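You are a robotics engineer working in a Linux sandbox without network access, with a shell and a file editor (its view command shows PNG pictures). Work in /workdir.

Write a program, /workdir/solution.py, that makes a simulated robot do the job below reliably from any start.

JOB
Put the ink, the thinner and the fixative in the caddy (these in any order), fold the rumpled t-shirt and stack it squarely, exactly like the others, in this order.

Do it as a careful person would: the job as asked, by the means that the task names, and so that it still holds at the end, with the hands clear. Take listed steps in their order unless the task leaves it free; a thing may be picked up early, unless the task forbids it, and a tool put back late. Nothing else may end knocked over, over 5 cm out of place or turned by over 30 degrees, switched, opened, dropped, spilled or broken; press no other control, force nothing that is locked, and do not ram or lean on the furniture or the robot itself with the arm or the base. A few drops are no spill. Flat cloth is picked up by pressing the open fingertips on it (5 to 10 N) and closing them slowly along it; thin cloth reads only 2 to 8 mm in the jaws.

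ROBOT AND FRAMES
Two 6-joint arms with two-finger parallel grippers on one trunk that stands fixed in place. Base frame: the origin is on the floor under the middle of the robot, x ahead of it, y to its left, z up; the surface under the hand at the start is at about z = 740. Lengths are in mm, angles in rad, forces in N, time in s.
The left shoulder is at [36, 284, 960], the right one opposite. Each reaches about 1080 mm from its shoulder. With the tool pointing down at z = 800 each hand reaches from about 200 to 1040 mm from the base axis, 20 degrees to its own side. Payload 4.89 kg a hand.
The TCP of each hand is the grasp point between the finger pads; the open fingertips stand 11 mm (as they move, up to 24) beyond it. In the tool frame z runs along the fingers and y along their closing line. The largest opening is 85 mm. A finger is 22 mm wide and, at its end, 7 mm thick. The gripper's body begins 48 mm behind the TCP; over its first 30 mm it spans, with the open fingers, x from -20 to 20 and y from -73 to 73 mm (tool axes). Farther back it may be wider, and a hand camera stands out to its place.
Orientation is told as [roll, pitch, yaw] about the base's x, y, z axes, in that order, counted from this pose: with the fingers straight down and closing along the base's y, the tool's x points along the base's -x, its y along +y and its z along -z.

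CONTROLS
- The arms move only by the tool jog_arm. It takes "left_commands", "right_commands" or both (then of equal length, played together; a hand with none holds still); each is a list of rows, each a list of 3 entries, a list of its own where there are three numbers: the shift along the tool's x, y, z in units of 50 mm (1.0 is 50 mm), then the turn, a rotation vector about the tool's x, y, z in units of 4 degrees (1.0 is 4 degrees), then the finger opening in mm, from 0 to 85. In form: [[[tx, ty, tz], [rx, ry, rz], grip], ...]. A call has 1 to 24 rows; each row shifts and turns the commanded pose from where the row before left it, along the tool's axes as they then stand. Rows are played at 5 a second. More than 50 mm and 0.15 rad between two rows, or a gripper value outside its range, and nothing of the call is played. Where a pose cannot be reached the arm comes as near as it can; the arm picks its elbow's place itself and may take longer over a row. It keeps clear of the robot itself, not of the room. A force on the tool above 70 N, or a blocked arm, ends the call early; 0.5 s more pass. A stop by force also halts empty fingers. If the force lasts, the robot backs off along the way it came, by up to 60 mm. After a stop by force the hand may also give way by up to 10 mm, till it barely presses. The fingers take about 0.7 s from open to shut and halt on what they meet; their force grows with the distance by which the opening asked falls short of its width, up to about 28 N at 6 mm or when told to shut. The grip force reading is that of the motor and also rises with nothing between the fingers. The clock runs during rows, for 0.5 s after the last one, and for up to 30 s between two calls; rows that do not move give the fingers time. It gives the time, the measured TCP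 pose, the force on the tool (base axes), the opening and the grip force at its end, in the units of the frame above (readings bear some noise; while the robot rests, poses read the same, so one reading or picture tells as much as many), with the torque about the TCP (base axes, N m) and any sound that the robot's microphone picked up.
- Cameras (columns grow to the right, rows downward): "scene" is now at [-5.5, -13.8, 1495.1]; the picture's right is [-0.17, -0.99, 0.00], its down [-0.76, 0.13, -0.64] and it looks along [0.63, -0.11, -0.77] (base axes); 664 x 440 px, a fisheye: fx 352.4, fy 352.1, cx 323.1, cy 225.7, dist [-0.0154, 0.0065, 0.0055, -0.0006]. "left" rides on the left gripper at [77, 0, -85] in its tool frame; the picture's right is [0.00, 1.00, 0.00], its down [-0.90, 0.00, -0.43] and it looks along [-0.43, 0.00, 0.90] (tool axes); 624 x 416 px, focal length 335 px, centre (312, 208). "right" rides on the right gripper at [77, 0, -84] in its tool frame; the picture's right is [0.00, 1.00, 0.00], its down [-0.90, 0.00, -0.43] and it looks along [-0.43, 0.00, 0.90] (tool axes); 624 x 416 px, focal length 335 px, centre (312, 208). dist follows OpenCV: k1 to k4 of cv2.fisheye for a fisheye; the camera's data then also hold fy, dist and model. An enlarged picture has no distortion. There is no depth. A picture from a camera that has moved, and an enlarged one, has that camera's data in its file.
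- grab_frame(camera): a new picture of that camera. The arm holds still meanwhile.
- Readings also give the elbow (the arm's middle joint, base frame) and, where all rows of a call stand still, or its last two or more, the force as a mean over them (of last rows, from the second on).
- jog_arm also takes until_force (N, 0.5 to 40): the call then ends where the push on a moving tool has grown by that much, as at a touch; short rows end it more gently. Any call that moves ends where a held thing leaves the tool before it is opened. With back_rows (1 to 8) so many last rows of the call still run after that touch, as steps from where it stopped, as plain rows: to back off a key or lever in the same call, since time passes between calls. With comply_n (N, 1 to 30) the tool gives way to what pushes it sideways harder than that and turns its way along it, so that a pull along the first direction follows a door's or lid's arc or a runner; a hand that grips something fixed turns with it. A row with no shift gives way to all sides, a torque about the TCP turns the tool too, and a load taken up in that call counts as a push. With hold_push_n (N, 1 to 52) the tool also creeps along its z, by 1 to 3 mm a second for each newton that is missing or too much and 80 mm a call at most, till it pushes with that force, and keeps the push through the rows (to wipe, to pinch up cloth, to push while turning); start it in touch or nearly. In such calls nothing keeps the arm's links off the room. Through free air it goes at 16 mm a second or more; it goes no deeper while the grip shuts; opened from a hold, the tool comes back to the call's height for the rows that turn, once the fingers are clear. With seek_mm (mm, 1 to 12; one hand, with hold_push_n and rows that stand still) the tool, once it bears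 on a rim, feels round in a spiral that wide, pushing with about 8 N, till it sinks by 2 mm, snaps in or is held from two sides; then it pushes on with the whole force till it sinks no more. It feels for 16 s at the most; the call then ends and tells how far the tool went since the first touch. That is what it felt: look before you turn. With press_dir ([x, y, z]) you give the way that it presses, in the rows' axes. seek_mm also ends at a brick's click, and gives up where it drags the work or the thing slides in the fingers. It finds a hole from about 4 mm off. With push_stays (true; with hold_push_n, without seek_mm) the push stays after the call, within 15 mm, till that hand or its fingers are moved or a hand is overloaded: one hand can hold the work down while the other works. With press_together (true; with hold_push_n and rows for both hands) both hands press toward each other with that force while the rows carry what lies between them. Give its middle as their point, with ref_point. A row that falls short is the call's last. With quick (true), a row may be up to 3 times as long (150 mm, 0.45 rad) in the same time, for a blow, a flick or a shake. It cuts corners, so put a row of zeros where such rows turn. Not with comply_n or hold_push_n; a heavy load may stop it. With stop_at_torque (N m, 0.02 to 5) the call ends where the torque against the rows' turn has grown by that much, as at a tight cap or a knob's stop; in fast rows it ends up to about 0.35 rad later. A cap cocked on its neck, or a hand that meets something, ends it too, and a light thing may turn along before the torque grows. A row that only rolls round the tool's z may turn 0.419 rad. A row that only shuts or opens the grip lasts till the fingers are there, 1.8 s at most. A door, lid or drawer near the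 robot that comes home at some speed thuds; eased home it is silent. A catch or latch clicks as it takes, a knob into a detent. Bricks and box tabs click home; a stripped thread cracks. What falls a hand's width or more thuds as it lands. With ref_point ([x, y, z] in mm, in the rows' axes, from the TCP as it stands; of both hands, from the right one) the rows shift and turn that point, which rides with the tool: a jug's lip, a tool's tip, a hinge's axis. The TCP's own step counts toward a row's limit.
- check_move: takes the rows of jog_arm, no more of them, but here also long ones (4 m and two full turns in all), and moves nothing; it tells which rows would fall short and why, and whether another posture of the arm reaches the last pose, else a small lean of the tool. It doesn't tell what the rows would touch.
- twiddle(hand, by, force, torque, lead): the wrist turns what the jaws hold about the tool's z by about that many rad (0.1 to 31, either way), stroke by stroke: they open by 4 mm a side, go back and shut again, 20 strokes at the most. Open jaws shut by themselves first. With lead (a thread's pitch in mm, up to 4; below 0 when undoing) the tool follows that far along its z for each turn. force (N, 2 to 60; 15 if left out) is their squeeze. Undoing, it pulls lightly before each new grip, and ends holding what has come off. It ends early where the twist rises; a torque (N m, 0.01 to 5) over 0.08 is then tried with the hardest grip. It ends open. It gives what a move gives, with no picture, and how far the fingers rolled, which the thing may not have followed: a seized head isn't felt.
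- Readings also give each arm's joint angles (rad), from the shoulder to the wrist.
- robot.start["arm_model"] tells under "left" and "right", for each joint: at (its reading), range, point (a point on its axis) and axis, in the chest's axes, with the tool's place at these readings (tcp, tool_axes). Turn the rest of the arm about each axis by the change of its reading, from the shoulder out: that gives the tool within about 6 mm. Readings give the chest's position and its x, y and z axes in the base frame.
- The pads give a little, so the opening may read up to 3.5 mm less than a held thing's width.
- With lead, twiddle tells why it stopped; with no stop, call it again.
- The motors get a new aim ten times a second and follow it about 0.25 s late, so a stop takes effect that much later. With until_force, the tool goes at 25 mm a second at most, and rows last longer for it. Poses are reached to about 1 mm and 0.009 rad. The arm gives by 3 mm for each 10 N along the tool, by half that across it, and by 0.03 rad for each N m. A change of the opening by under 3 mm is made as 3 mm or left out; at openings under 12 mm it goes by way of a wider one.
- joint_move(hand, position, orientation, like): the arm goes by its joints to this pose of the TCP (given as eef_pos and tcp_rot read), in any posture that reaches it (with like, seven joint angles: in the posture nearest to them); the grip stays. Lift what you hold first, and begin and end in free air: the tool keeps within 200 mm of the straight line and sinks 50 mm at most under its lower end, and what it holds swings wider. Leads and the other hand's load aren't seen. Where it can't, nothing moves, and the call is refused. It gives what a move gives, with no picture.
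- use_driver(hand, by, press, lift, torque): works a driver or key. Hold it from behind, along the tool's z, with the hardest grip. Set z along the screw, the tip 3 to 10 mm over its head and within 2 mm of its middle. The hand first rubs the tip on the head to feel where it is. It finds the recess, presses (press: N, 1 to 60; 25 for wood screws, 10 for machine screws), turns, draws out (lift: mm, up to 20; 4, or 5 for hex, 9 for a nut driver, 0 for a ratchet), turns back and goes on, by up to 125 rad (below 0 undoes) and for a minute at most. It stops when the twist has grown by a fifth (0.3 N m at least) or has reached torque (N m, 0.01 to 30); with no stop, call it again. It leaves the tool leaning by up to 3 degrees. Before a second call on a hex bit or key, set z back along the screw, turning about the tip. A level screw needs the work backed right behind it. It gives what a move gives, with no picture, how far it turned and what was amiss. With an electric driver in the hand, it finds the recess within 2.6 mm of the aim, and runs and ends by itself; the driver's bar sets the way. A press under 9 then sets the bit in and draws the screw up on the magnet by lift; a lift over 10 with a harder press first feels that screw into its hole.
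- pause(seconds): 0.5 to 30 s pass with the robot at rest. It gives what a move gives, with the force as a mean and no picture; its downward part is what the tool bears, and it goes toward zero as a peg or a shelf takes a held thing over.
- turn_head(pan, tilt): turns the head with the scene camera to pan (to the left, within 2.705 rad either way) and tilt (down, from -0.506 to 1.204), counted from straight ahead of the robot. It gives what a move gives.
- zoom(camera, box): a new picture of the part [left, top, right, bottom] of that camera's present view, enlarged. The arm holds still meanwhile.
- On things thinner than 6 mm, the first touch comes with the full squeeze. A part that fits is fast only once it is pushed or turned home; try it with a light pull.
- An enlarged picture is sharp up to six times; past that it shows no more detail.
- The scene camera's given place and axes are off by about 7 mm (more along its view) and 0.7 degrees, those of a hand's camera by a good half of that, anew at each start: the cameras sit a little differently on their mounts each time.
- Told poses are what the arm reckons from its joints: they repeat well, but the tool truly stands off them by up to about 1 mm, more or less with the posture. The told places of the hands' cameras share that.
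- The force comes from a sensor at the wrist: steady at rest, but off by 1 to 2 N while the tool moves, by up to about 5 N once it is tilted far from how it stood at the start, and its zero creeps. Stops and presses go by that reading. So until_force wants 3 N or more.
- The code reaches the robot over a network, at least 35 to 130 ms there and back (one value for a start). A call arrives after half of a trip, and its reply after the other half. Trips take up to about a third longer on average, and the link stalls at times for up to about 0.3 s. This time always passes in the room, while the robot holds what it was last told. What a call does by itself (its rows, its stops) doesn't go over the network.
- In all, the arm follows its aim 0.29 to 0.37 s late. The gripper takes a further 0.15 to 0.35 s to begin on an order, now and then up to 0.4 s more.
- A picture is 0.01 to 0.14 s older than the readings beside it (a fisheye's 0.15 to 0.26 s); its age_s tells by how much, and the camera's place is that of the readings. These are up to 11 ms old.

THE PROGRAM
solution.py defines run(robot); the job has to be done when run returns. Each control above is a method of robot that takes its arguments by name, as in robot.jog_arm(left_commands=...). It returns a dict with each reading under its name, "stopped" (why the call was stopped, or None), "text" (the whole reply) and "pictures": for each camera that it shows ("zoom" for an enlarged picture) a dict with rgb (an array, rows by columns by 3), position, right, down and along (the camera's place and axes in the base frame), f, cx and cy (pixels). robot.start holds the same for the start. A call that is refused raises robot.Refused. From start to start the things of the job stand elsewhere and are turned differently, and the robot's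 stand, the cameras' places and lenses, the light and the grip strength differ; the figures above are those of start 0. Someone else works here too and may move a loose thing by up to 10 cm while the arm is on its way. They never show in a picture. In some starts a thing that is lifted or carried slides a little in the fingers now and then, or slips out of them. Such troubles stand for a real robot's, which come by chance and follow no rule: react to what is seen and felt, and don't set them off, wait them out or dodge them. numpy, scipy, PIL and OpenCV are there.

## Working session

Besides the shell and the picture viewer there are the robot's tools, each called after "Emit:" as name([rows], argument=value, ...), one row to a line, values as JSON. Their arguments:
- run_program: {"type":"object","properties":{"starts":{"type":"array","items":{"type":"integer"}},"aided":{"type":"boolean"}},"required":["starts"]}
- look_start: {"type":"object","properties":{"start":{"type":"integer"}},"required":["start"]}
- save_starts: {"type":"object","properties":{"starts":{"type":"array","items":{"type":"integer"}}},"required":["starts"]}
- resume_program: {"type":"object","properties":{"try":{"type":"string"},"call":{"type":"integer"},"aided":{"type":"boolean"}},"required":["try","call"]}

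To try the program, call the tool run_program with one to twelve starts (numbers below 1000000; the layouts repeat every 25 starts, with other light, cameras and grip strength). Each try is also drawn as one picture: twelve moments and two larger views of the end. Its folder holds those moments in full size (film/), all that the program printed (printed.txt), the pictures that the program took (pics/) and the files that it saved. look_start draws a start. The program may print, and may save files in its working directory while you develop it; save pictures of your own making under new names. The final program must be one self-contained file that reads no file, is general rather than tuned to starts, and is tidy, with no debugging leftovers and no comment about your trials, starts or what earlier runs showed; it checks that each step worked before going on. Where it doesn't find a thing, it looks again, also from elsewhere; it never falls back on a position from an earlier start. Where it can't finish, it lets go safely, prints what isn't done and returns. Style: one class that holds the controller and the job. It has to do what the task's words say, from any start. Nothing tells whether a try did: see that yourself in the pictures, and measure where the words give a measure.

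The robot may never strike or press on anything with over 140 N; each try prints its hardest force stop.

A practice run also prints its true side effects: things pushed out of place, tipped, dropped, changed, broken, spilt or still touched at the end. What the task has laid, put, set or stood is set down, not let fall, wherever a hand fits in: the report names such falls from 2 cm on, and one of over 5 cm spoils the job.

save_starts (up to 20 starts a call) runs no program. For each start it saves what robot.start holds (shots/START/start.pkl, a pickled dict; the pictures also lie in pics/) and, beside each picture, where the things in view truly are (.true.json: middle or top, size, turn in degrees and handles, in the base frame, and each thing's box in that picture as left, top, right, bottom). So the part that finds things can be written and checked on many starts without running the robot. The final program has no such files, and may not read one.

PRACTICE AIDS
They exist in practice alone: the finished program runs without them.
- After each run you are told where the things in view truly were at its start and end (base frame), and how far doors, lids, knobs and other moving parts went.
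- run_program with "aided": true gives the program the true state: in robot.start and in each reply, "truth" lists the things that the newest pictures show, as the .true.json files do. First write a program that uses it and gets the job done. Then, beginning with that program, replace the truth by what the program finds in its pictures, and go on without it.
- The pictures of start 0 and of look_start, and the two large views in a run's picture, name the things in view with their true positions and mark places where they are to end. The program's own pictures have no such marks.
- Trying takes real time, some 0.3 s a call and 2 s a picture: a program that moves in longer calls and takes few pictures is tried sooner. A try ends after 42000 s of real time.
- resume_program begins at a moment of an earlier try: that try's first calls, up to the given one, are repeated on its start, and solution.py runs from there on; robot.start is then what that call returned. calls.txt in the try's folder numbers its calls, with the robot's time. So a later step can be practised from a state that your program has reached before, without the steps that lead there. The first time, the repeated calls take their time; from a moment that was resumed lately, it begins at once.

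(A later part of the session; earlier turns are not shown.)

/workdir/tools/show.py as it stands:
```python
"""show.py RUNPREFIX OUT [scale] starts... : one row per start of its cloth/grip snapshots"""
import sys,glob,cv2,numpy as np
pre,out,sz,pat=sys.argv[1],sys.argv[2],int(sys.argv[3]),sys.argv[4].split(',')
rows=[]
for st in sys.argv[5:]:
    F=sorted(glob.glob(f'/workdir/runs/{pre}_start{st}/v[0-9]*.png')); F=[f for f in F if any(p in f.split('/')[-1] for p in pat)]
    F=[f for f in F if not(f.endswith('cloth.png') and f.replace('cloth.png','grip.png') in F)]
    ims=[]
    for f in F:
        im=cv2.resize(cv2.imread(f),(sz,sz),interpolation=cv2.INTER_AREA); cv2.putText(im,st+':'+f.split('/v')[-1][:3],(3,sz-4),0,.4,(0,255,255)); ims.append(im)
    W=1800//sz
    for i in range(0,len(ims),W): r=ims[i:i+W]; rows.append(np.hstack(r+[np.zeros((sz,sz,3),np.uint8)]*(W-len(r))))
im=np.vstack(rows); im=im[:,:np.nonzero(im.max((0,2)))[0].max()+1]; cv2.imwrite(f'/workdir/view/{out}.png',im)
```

```bash
cd /workdir && for s in 75 76 84 85 97 98; do echo "== $s"; grep -E "SETBACK|STOP stopped.*(left the|above|block)|REFUSED|CUT" runs/011_start$s/log.txt | cut -c1-200 | uniq -c; done; python3 tools/show.py 011 s 180 cloth,grip 75 76 84 85 97 98
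```

```text
== 75
      2 !!! SETBACK no room for the hands ['flatten', 'spread', 'grasp', 'grasp', 'best_tracks']
      1 !!! SETBACK no room for the hands ['flatten', 'fetch', 'grasp', 'grasp', 'best_tracks']
      1 !!! SETBACK no room for the hands ['flatten', 'spread', 'grasp', 'grasp', 'best_tracks']
      1 !!! SETBACK no room for the hands ['flatten', 'fetch', 'grasp', 'grasp', 'best_tracks']
      1 !!! SETBACK no room for the hands ['flatten', 'spread', 'grasp', 'grasp', 'best_tracks']
      1 !!! SETBACK no room for the hands ['flatten', 'fetch', 'grasp', 'grasp', 'best_tracks']
      1 !!! SETBACK no room for the hands ['flatten', 'spread', 'grasp', 'grasp', 'best_tracks']
      1 !!! SETBACK no room for the hands ['flatten', 'fetch', 'grasp', 'grasp', 'best_tracks']
      1 !!! SETBACK no room for the hands ['flatten', 'spread', 'grasp', 'grasp', 'best_tracks']
      1 !!! SETBACK no room for the hands ['flatten', 'fetch', 'grasp', 'grasp', 'best_tracks']
      1 !!! SETBACK no room for the hands ['flatten', 'spread', 'grasp', 'grasp', 'best_tracks']
      1 !!! SETBACK the t-shirt doesn't come flat ['fold_and_stack', 'flatten']
      2 !!! SETBACK no room for the hands ['flatten', 'spread', 'grasp', 'grasp', 'best_tracks']
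      1 !!! SETBACK no room for the hands ['flatten', 'fetch', 'grasp', 'grasp', 'best_tracks']
      1 !!! SETBACK no room for the hands ['flatten', 'spread', 'grasp', 'grasp', 'best_tracks']
      1 !!! SETBACK no room for the hands ['flatten', 'fetch', 'grasp', 'grasp', 'best_tracks']
      1 !!! SETBACK no room for the hands ['flatten', 'spread', 'grasp', 'grasp', 'best_tracks']
      1 !!! SETBACK no room for the hands ['flatten', 'fetch', 'grasp', 'grasp', 'best_tracks']
      1 !!! SETBACK no room for the hands ['flatten', 'spread', 'grasp', 'grasp', 'best_tracks']
      1 !!! SETBACK no room for the hands ['flatten', 'fetch', 'grasp', 'grasp', 'best_tracks']
      1 !!! SETBACK no room for the hands ['flatten', 'spread', 'grasp', 'grasp', 'best_tracks']
      1 !!! SETBACK no room for the hands ['flatten', 'fetch', 'grasp', 'grasp', 'best_tracks']
      1 !!! SETBACK no room for the hands ['flatten', 'spread', 'grasp', 'grasp', 'best_tracks']
      1 !!! SETBACK no room for the hands ['flatten', 'fetch', 'grasp', 'grasp', 'best_tracks']
      1 !!! SETBACK no room for the hands ['flatten', 'spread', 'grasp', 'grasp', 'best_tracks']
      1 !!! SETBACK the t-shirt doesn't come flat ['fold_and_stack', 'flatten']
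      2 !!! SETBACK no room for the hands ['flatten', 'spread', 'grasp', 'grasp', 'best_tracks']
      1 !!! SETBACK no room for the hands ['flatten', 'fetch', 'grasp', 'grasp', 'best_tracks']
      1 !!! SETBACK no room for the hands ['flatten', 'spread', 'grasp', 'grasp', 'best_tracks']
      1 !!! SETBACK no room for the hands ['flatten', 'fetch', 'grasp', 'grasp', 'best_tracks']
      1 CUT
== 76
      1 !!! SETBACK the arms would meet ['flatten', 'spread', 'wrapped', 'pull_taut', 'move']
      2 !!! SETBACK no room for the hands ['flatten', 'spread', 'grasp', 'grasp', 'best_tracks']
      1 218 t=422.7 r=5861 flatten/spread/pull_taut n2  | l [ 650  513 1197    0    0   38] F[-0.2  0.9  0.2] w3.6 g30 | r [ 334  263 1206    2    4   39] F[-0.1  1.  -0.7] w4.8 g30 gap26 STOP stopped in row 
      1 CUT
== 84
      1 12 t=20.8 r=70 stow/set_down n12  | r [500 -44 824   0   0  36] F[ 0.   0.4 -0.2] w0.0 g30  STOP stopped in row 5 (right hand): the held thing left the tool; the commanded pose is now the measured one
      1 !!! SETBACK the bottle slipped out ['stow_bottles', 'stow', 'set_down']
      1 95 t=170.5 r=553 flatten/spread/grasp/pinch n4  | l [696 -12 753  18 -14 -37] F[ 0.1  0.1 -0.2] w36.0 g0 | r [ 865 -162  748  -19   14  149] F[ 0.3  0.4 -0.5] w35.7 g0  STOP stopped in row 4 (right ha
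      1 !!! SETBACK the fingers met something on their way down ['flatten', 'spread', 'grasp', 'grasp', 'pinch']
== 85
== 97
== 98
      1 !!! SETBACK the pinch doesn't take ['fold_and_stack', 'fold_sides', 'fold_side', 'grasp', 'grasp']
      1 !!! SETBACK no room for the hands ['fold_and_stack', 'fold_sides', 'fold_side', 'grasp', 'grasp', 'best_tracks']
      1 CUT
```

View /workdir/view/s.png

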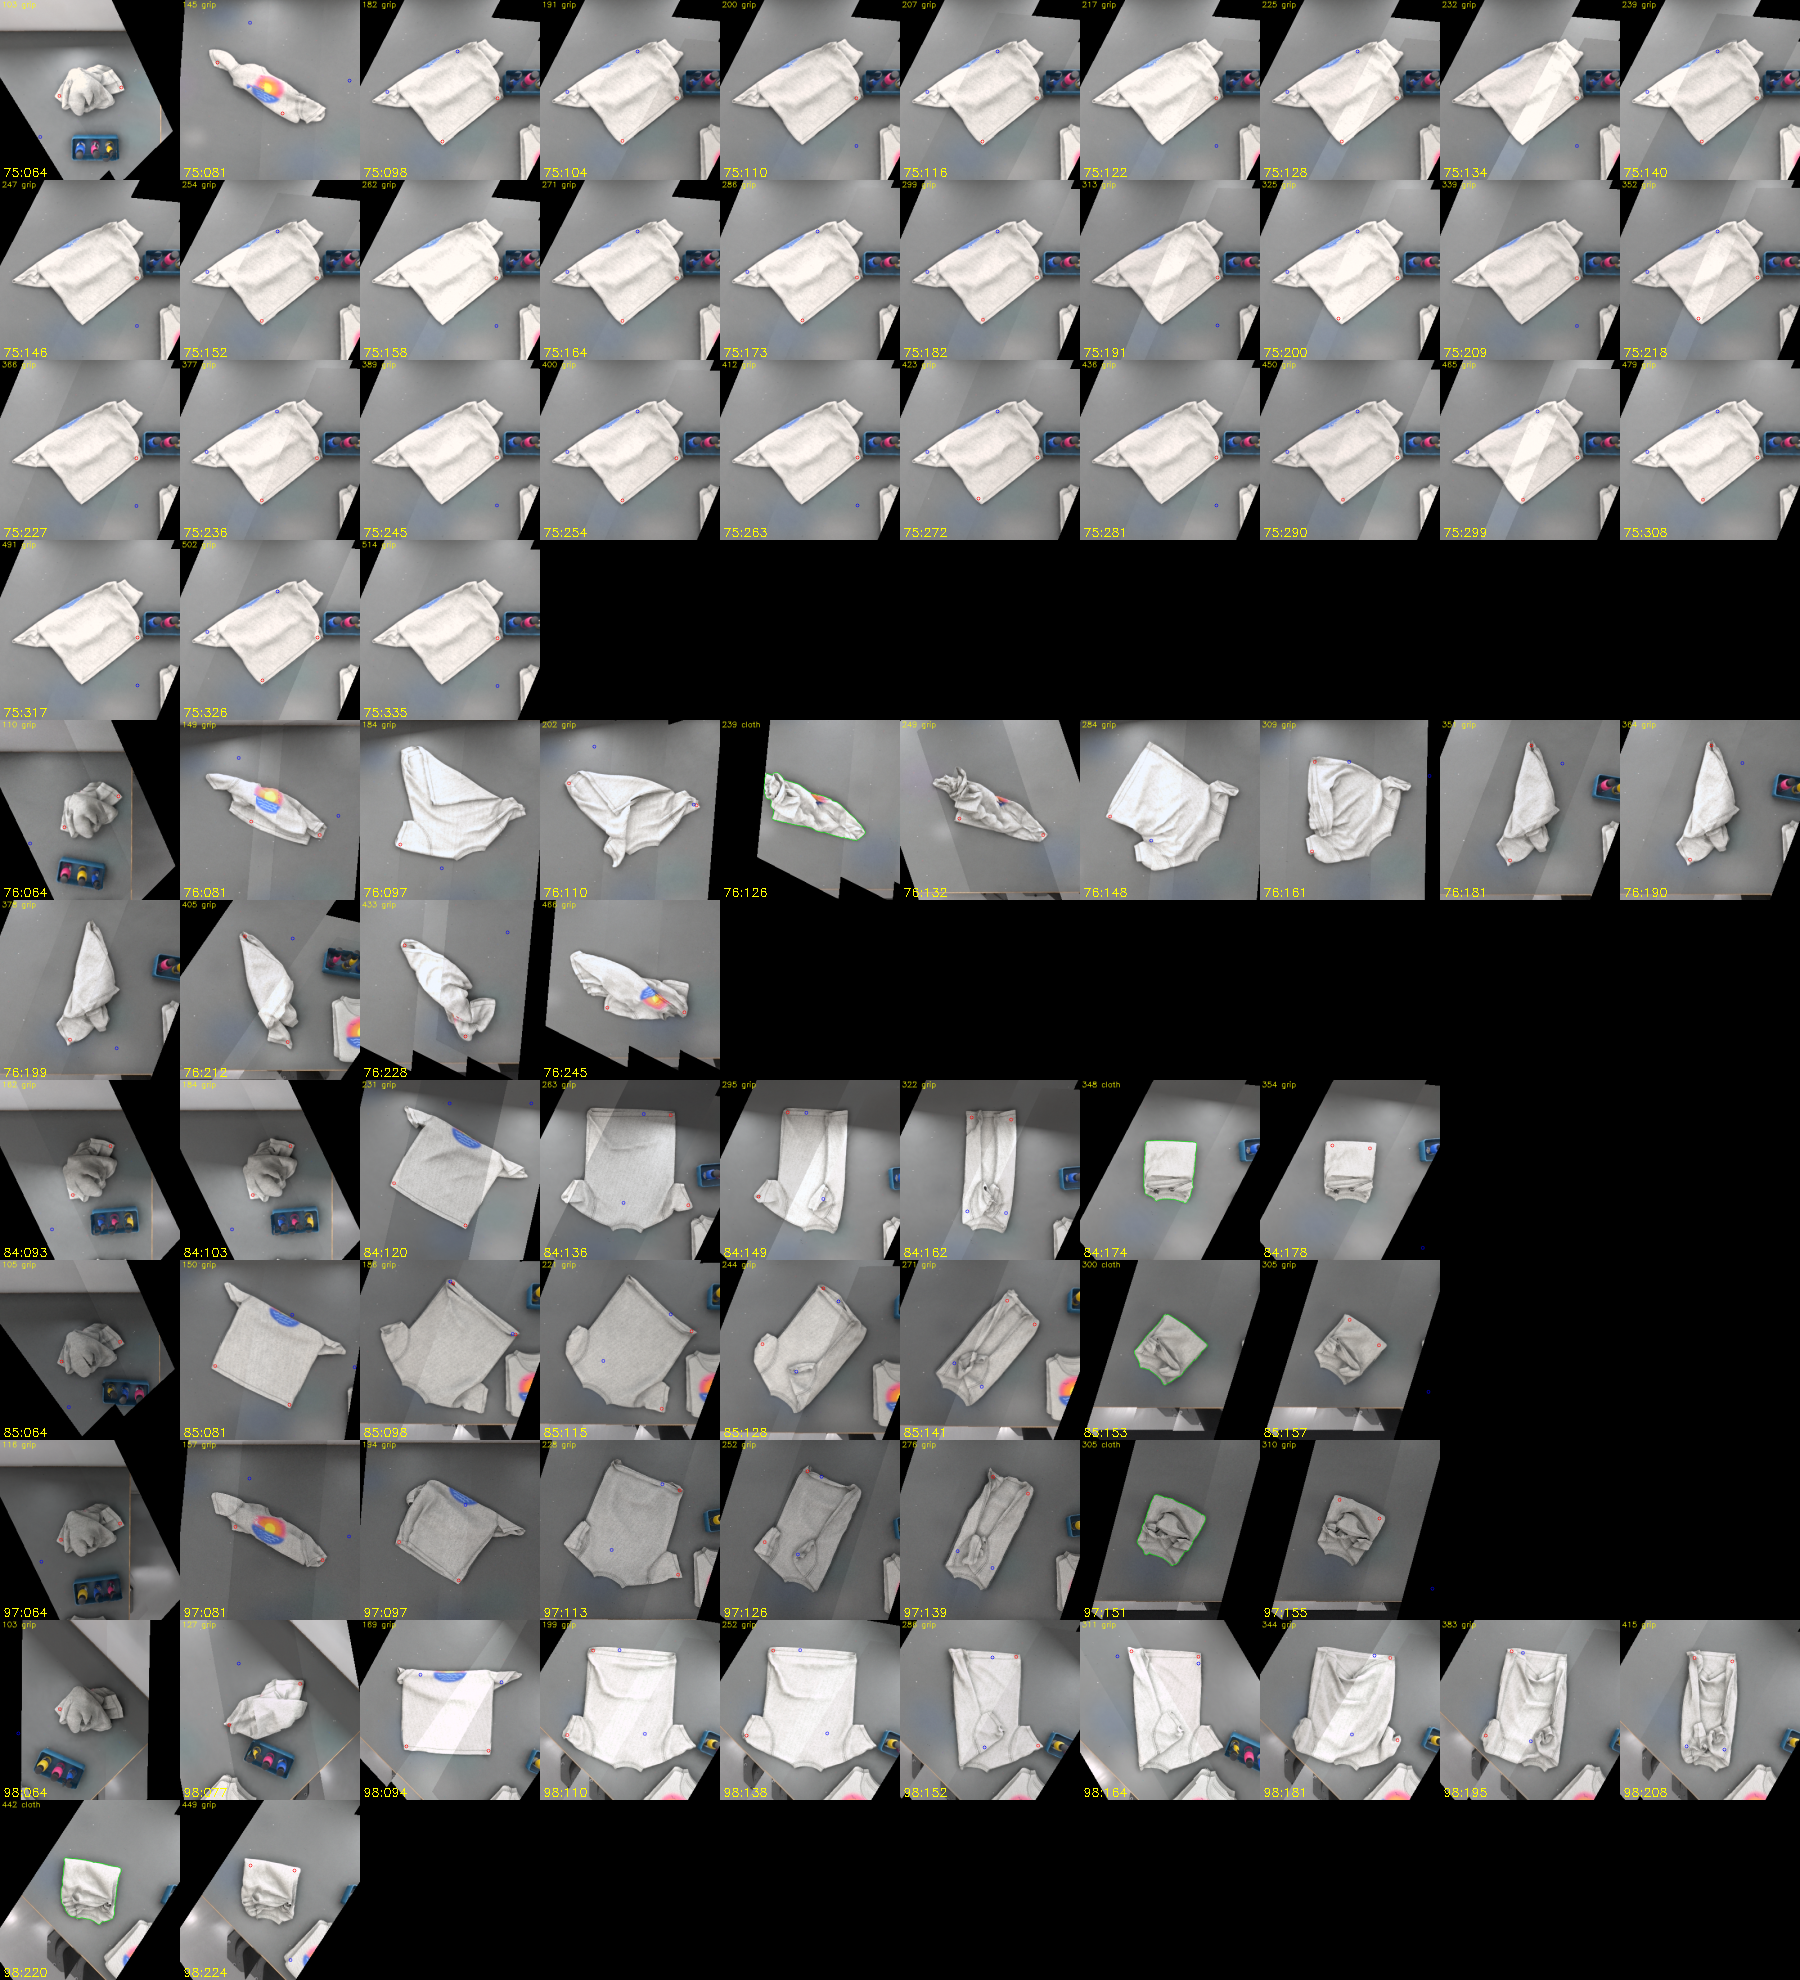

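```bash
cd /workdir && wc -l src/*.py && ls runs tools view | head -120
```

```text
  302 src/1_motion.py
  242 src/2_vision.py
  155 src/3_bottles.py
  507 src/4_shirt.py
 1206 total
runs:
003_start2
004_start0
005_start0
005_start1
005_start22
005_start6
007_start119
007_start144
007_start169
007_start19
007_start194
007_start219
007_start244
007_start269
007_start294
007_start44
007_start69
007_start94
008_start119
008_start144
008_start169
008_start19
008_start194
008_start219
008_start244
008_start269
008_start294
008_start44
008_start69
008_start94
009_start25
009_start26
009_start27
009_start28
009_start30
009_start31
009_start32
009_start34
009_start38
009_start41
009_start44
009_start47
010_start50
010_start52
010_start55
010_start56
010_start57
010_start59
010_start61
010_start63
010_start66
010_start68
010_start70
010_start73
011_start75
011_start76
011_start78
011_start79
011_start81
011_start82
011_start84
011_start85
011_start88
011_start91
011_start97
011_start98
sol_011.py

tools:
build.sh
cam.py
dev.py
ends.py
fake.py
feas.py
folds.py
heights.py
lay.py
maps.py
mapsall.sh
mont.py
sheet.py
show.py
sig.py
sim.py
simall.sh
stages.py
tops.py
vt.py

view:
a.png
all.png
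b.png
e.png
m.png
s.png
sheet_a.png
sheet_b.png
sheet_c.png
t1.png
t2.png
t3.png
t4.png
tops.png
tops2.png
```

```bash
cd /workdir && cat src/1_motion.py
```

```text
"""Puts three bottles in a caddy, then folds a rumpled t-shirt and stacks it on the pile of folded ones.

Lengths are in mm, angles in degrees.
A pose is [x, y, z, lean x, lean y, yaw, opening]: where the shut fingertips are, which way and how far the fingers
lean off the vertical, and their turn. A track is a list of poses; tracks of the two hands are played in step.
A frame is (origin, axis) on the table; a point in it is (along the axis, to the left of it).
A box is (frame, half sizes, height of its top).
"""
import itertools

import cv2
import numpy as np
from scipy import ndimage
from scipy.spatial import cKDTree
from scipy.spatial.transform import Rotation

TABLE, HOVER = 740.0, 870.0
SIDE = {"left": 1, "right": -1}
BASE = {hand: np.array([60.0, 420.0 * side]) for hand, side in SIDE.items()}
REST = {"left": np.array([430.0, 560, 1080, 0, 0, -60, 36]), "right": np.array([430.0, -450, 1080, 0, 0, 60, 36])}
DOWN = np.diag([-1.0, 1.0, -1.0])
UP = np.array([0.0, 0.0, 1.0])
FINGERTIP = 24.0

CELL = 2.0
GRID = np.stack(np.meshgrid(np.arange(100, 1400, CELL), np.arange(-750, 950, CELL), indexing="ij"), -1)
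BOTTLE_HUES = {"ink": (315, 368), "thinner": (36, 66), "fixative": (216, 250)}
CADDY_HUES = (180, 213)
PANS = (-0.05, -0.4, 0.35)
NARROW, WIDE = (-150, 0), (-300, -110, 80)
BOTTLE_GRIP = TABLE + 36
TIME_LIMIT = 900.0

# Half of the flat shirt, from the collar to the hem, and the size that it is folded to.
SHIRT = np.array([(0, 55), (30, 100), (60, 145), (112, 230), (185, 195), (230, 156), (445, 156)], float)
FOLDED_LENGTH, FOLDED_HALF_WIDTH = 223.0, 92.0


def way(angle):
    return np.stack([np.cos(np.radians(angle)), np.sin(np.radians(angle))], -1)


def bearing(vector):
    return np.degrees(np.arctan2(vector[..., 1], vector[..., 0]))


def length(vector):
    return np.linalg.norm(vector, axis=-1)


def unit(vector):
    return vector / max(length(vector), 1e-9)


def left_of(vector):
    return np.stack([-vector[..., 1], vector[..., 0]], -1)


def wrap(angle, period=360):
    return (angle + period / 2) % period - period / 2


def place(frame, along, across=0.0):
    return frame[0] + along * frame[1] + across * left_of(frame[1])


def local(frame, points):
    return (points - frame[0]) @ frame[1], (points - frame[0]) @ left_of(frame[1])


class Job:
    """The two-arm controller and the job. A step that fails raises RuntimeError and is taken up again by its caller."""

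    def __init__(self, robot):
        self.robot = robot
        self.state = robot.start
        self.setbacks = (RuntimeError, robot.Refused)
        self.opening = {hand: 85.0 for hand in SIDE}
        self.boxes = {}
        self.table = self.table_depth = self.pile = None
        self.cloth = self.outline = self.cloth_tree = self.cloth_centre = None
        self.print_area = 0.0

    # ---------------------------------------------------------------- the arms

    @staticmethod
    def pose(point, z, yaw, opening, lean=(0.0, 0.0)):
        return np.array([point[0], point[1], z, lean[0], lean[1], yaw, opening], float)

    @staticmethod
    def altered(pose, z=None, opening=None):
        return np.array([*pose[:2], pose[2] if z is None else z, *pose[3:6], pose[6] if opening is None else opening])

    @staticmethod
    def axes(pose):
        """The tool's axes, as columns."""
        lean = cv2.Rodrigues(np.radians([pose[4], -pose[3], 0.0]))[0]
        return lean @ cv2.Rodrigues(np.radians([0.0, 0.0, pose[5]]))[0] @ DOWN

    def backed(self, pose):
        """The pose drawn back along its fingers, to above all things on the table."""
        fingers = self.axes(pose)[:, 2]
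        return pose + np.append(fingers * max(HOVER - pose[2], 0) / fingers[2], np.zeros(4))

    def where(self, hand):
        """The measured pose, with its yaw counted the way the wrist is wound."""
        axes = Rotation.from_euler("xyz", self.state[hand + "_tcp_rot"]).as_matrix() @ DOWN
        tip = np.array(self.state[hand + "_eef_pos"]) + FINGERTIP * axes[:, 2]
        lean = unit(axes[:2, 2]) * np.degrees(np.arccos(min(-axes[2, 2], 1.0)))
        turn = self.axes(self.pose(tip, 0, 0, 0, lean)).T @ axes
        joints = np.degrees(self.state[hand + "_joint angles"])
        wound = SIDE[hand] * (joints[6] - joints[0])
        return self.pose(tip, tip[2], wound + wrap(-bearing(turn[:2, 0]) - wound), self.opening[hand], lean)

    def posture(self, hand, pose):
        """The tool's axes, the arm's forward direction, shoulder to forearm's end, and the wrist's roll."""
        axes = self.axes(pose)
        wrist = pose[:3] - (242 + FINGERTIP) * axes[:, 2] - [*BASE[hand], 960]
        heading = bearing(wrist) + SIDE[hand] * np.degrees(np.arcsin(134 / max(length(wrist[:2]), 140)))
        ahead = np.append(way(heading), 0)
        (x, y, z), (ax, ay, _) = axes[:, 2], ahead
        link = unit(np.array([-z * ax, -z * ay, x * ax + y * ay]))
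        forearm_end = wrist - 100 * link
        roll = bearing(-(link @ axes))
        roll += 360 * np.round((pose[5] - heading - roll) / 360)
        return axes, ahead, np.array([forearm_end @ ahead, forearm_end[2]]), roll

    def fit(self, hand, pose):
        """The pose with the extra lean that the arm needs to reach it, and a yaw that the wrist can give."""
        def strain(trial):
            forward, up = self.posture(hand, trial)[2]
            span = np.hypot(max(forward, 0), up)
            return span - np.clip(span, 160, 803)

        sign = np.sign(strain(pose))
        if sign:
            lean = self.pose((0, 0), 0, 0, 0, sign * way(bearing(pose[:2] - BASE[hand]) + 8 * SIDE[hand]))
            low, high = 0.0, 66.0
            for _ in range(8):
                middle = (low + high) / 2
                low, high = (middle, high) if sign * strain(pose + middle * lean) > 0 else (low, middle)
            pose = pose + high * lean
        roll = self.posture(hand, pose)[3]
        return pose - self.pose((0, 0), 0, roll - np.clip(roll, -168, 168), 0)

    def body(self, hand, pose):
        """Balls (x, y, z, radius) that cover the arm; the last ten are the fingers."""
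        axes, ahead, reach, _ = self.posture(hand, pose)
        x, y, z = axes.T
        span = np.clip(length(reach), 40, 816)
        raised = bearing(reach) + np.degrees(np.arccos((425 ** 2 + span ** 2 - 392 ** 2) / (850 * span)))
        shoulder = np.append(BASE[hand], 960)
        elbow, forearm_end = (shoulder + a * ahead + b * UP for a, b in (425 * way(raised), reach))
        inward = -SIDE[hand] * np.append(left_of(ahead), 0)
        tcp = pose[:3] - FINGERTIP * z
        wrist = tcp - 242 * z
        links = [(shoulder + 138 * inward, elbow + 138 * inward, 62), (elbow, elbow + 150 * inward, 65),
                 (elbow + 7 * inward, forearm_end + 7 * inward, 48),
                 (forearm_end - 10 * inward, forearm_end + 144 * inward, 48), (forearm_end + 134 * inward, wrist, 48),
                 (wrist - 20 * z, tcp - 100 * z, 45), (tcp - 65 * z + 40 * y, tcp - 65 * z - 40 * y, 24),
                 (tcp - 95 * z + 60 * x, tcp - 95 * z + 85 * x, 25), (tcp - 110 * z - 30 * x, tcp - 110 * z - 50 * x, 22),
                 (tcp - 50 * z, tcp + 14 * z, 16)]
        ends = np.array([[[*a, radius], [*b, radius]] for a, b, radius in links])
        share = np.linspace(0, 1, 10)[:, None]
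        return (ends[:, :1] * (1 - share) + ends[:, 1:] * share).reshape(-1, 4)

    @staticmethod
    def gap(first, second):
        return (length(first[:, None, :3] - second[:, :3]) - first[:, None, 3] - second[:, 3]).min()

    @staticmethod
    def off_box(box, points):
        """Level distance from a box; below zero inside it."""
        along, across = np.abs(local(box[0], points)) - np.reshape(box[1], (2,) + (1,) * (np.ndim(points) - 1))
        return np.hypot(np.maximum(along, 0), np.maximum(across, 0)) + np.minimum(np.maximum(along, across), 0)

    def headroom(self, body):
        """How far a hand, its fingers aside, keeps off the table and the things on it."""
        balls = body[:-10]
        room = balls[:, 2] - TABLE
        for box in self.boxes.values():
            room = np.minimum(room, np.hypot(np.maximum(self.off_box(box, balls[:, :2]), 0),
                                             np.maximum(balls[:, 2] - box[2], 0)))
        return (room - balls[:, 3]).min()

    def arms_gap(self, poses):
        return self.gap(*(self.body(hand, poses[hand]) for hand in SIDE))

    def row(self, start, goal):
        before, after = self.axes(start), self.axes(goal)
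        shift = goal[:3] - start[:3] - FINGERTIP * (after - before)[:, 2]
        return shift @ before, cv2.Rodrigues(before.T @ after)[0].ravel()

    def move(self, tracks, step=45.0, **options):
        """Leads the hands through their tracks; tells whether they got there without a stop."""
        now = {hand: self.where(hand) for hand in SIDE}
        rows = {hand: [] for hand in tracks}
        least_gap = min(self.arms_gap(now) - 5, 0)
        for goals in zip(*tracks.values()):
            goals = {hand: self.fit(hand, goal) for hand, goal in zip(tracks, goals)}
            count, excess = 0, np.inf
            while excess > 1:
                count = max(count + 1, int(np.ceil(count * min(excess, 60))))
                if count > 150:
                    raise RuntimeError("no smooth way for the arm")
                legs = {hand: [now[hand]] + [self.fit(hand, pose) for pose in np.linspace(now[hand], goal, count + 1)[1:]]
                        for hand, goal in goals.items()}
                steps = {hand: [self.row(a, b) for a, b in zip(leg, leg[1:])] for hand, leg in legs.items()}
                excess = max(max(length(shift) / step, length(turn) / 0.14)
                             for leg in steps.values() for shift, turn in leg)
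            for index in range(count, 0, -2):
                if self.arms_gap({**now, **{hand: leg[index] for hand, leg in legs.items()}}) < least_gap:
                    raise RuntimeError("the arms would meet")
            for hand, goal in goals.items():
                rows[hand] += [[(shift / 50).tolist(), (np.degrees(turn) / 4).tolist(), float(goal[6])]
                               for shift, turn in steps[hand]]
                now[hand] = legs[hand][-1]
        return self.play(rows, **options)

    def play(self, rows, **options):
        for first in range(0, len(next(iter(rows.values()))), 24):
            part = {hand: listed[first:first + 24] for hand, listed in rows.items()}
            self.state = self.robot.jog_arm(**{hand + "_commands": part[hand] for hand in part}, **options)
            self.opening.update({hand: part[hand][-1][2] for hand in part})
            if self.state["stopped"]:
                return False
        return True

    def fingers(self, hands, opening, rows=1, **options):
        return self.play({hand: [[[0, 0, 0], [0, 0, 0], float(opening)]] * rows for hand in hands}, **options)

    def width(self, hand):
        return self.state[hand + "_gripper_width"]

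    def travel(self, goals):
        """Takes hands through the air to their goals, and the others to rest, by a route that keeps the arms apart."""
        now = {hand: self.where(hand) for hand in SIDE}
        low = {hand: [self.backed(pose)] for hand, pose in now.items() if pose[2] < HOVER - 15}
        if low:
            self.move(low)
            now = {hand: self.where(hand) for hand in SIDE}
        rest = {hand: self.altered(REST[hand], opening=self.opening[hand]) for hand in SIDE}
        goals = {hand: self.fit(hand, goal) for hand, goal in goals.items()}
        end = {**rest, **goals}

        def least_gap(route):
            return min(self.arms_gap({hand: self.fit(hand, a[hand] + share * (b[hand] - a[hand])) for hand in SIDE})
                       for a, b in zip([now] + route, route) for share in np.linspace(0.1, 1, 8))

        routes = [[end]] + [[{**now, hand: end[hand]}, end] for hand in SIDE]
        routes += [[{**now, first: rest[first]}, {**end, first: rest[first]}, end] for first in SIDE] + [[rest, end]]
        enough = min(40, self.arms_gap(end) - 5, self.arms_gap(now) - 5)
        route = next((route for route in routes if least_gap(route) >= enough), None) or max(routes, key=least_gap)
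        if not self.move({hand: [stage[hand] for stage in route] for hand in SIDE}):
            raise RuntimeError("an arm was stopped on its way")

    def choose(self, options, twists=(0,)):
        """Of several sets of tracks, each with the cameras on either side, the best one, and the room that it leaves."""
        best, best_score, best_room = None, -np.inf, None
        for tracks in options:
            choices = []
            for hand, track in tracks.items():
                unturned = self.posture(hand, self.fit(hand, self.pose(track[0], track[0][2], 0, 0, track[0][3:5])))[3]
                roll = wrap(track[0][5] + unturned, 180)
                turns = np.array([roll, roll - np.copysign(180, roll)]) - unturned - track[0][5]
                choices.append([self.rated(hand, track, turn, twist) for turn in turns for twist in twists])
            for chosen in itertools.product(*choices):
                room, cost = min(choice["room"] for choice in chosen), sum(choice["cost"] for choice in chosen)
                if len(chosen) == 2 and min(room, 30) - cost > best_score:
                    room = min(room, *map(self.gap, chosen[0]["bodies"], chosen[1]["bodies"]))
                score = min(room, 30) + 5 * min(room - 8, 0) - cost
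                if score > best_score:
                    best, best_score, best_room = dict(zip(tracks, (choice["track"] for choice in chosen))), score, room
            if best_score > 22:
                break
        return best, best_room

    def best_tracks(self, options, twists=(0,)):
        tracks, room = self.choose(options, twists)
        if room < 3:
            raise RuntimeError("no room for the hands")
        return tracks

    def rated(self, hand, track, turn, twist):
        """A track turned so that both fingertips meet the table at its start, with its room and its drawbacks."""
        for twist in twist + np.array(sorted(range(-90, 91, 5), key=abs)):
            turned = np.array(track) + self.pose((0, 0), 0, turn + twist, 0)
            if abs(self.axes(self.fit(hand, turned[0]))[2, 1]) < 0.09:
                break
        fitted = np.array([self.fit(hand, pose) for pose in turned])
        bodies = [self.body(hand, pose) for pose in (self.backed(fitted[0]), *fitted, self.backed(fitted[-1]))]
        unwound, lean = np.abs(fitted[:, 5] - turned[:, 5]), length(fitted[0, 3:5])
        cost = unwound[0] + 0.3 * unwound.max() + 0.01 * abs(turned[0, 5] - REST[hand][5]) + 0.15 * (abs(twist) + lean)
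        room = min(*map(self.headroom, bodies), 5 * (62 - length(fitted[:, 3:5]).max()))
        return {"track": list(turned), "bodies": bodies, "room": room, "cost": cost}

    def lean_needed(self, hand, points, z):
        """The lean with which a hand reaches these points at a height; large where it can't."""
        ranges = np.arange(600, 1101, 25.0)
        leans = [length(self.fit("left", self.pose(BASE["left"] + [r, 0], z, 0, 0))[3:5]) for r in ranges]
        distance = length(points - BASE[hand])
        return np.interp(distance, ranges, leans) + np.maximum(distance - 1050, 0) + np.maximum(280 - distance, 0)
```

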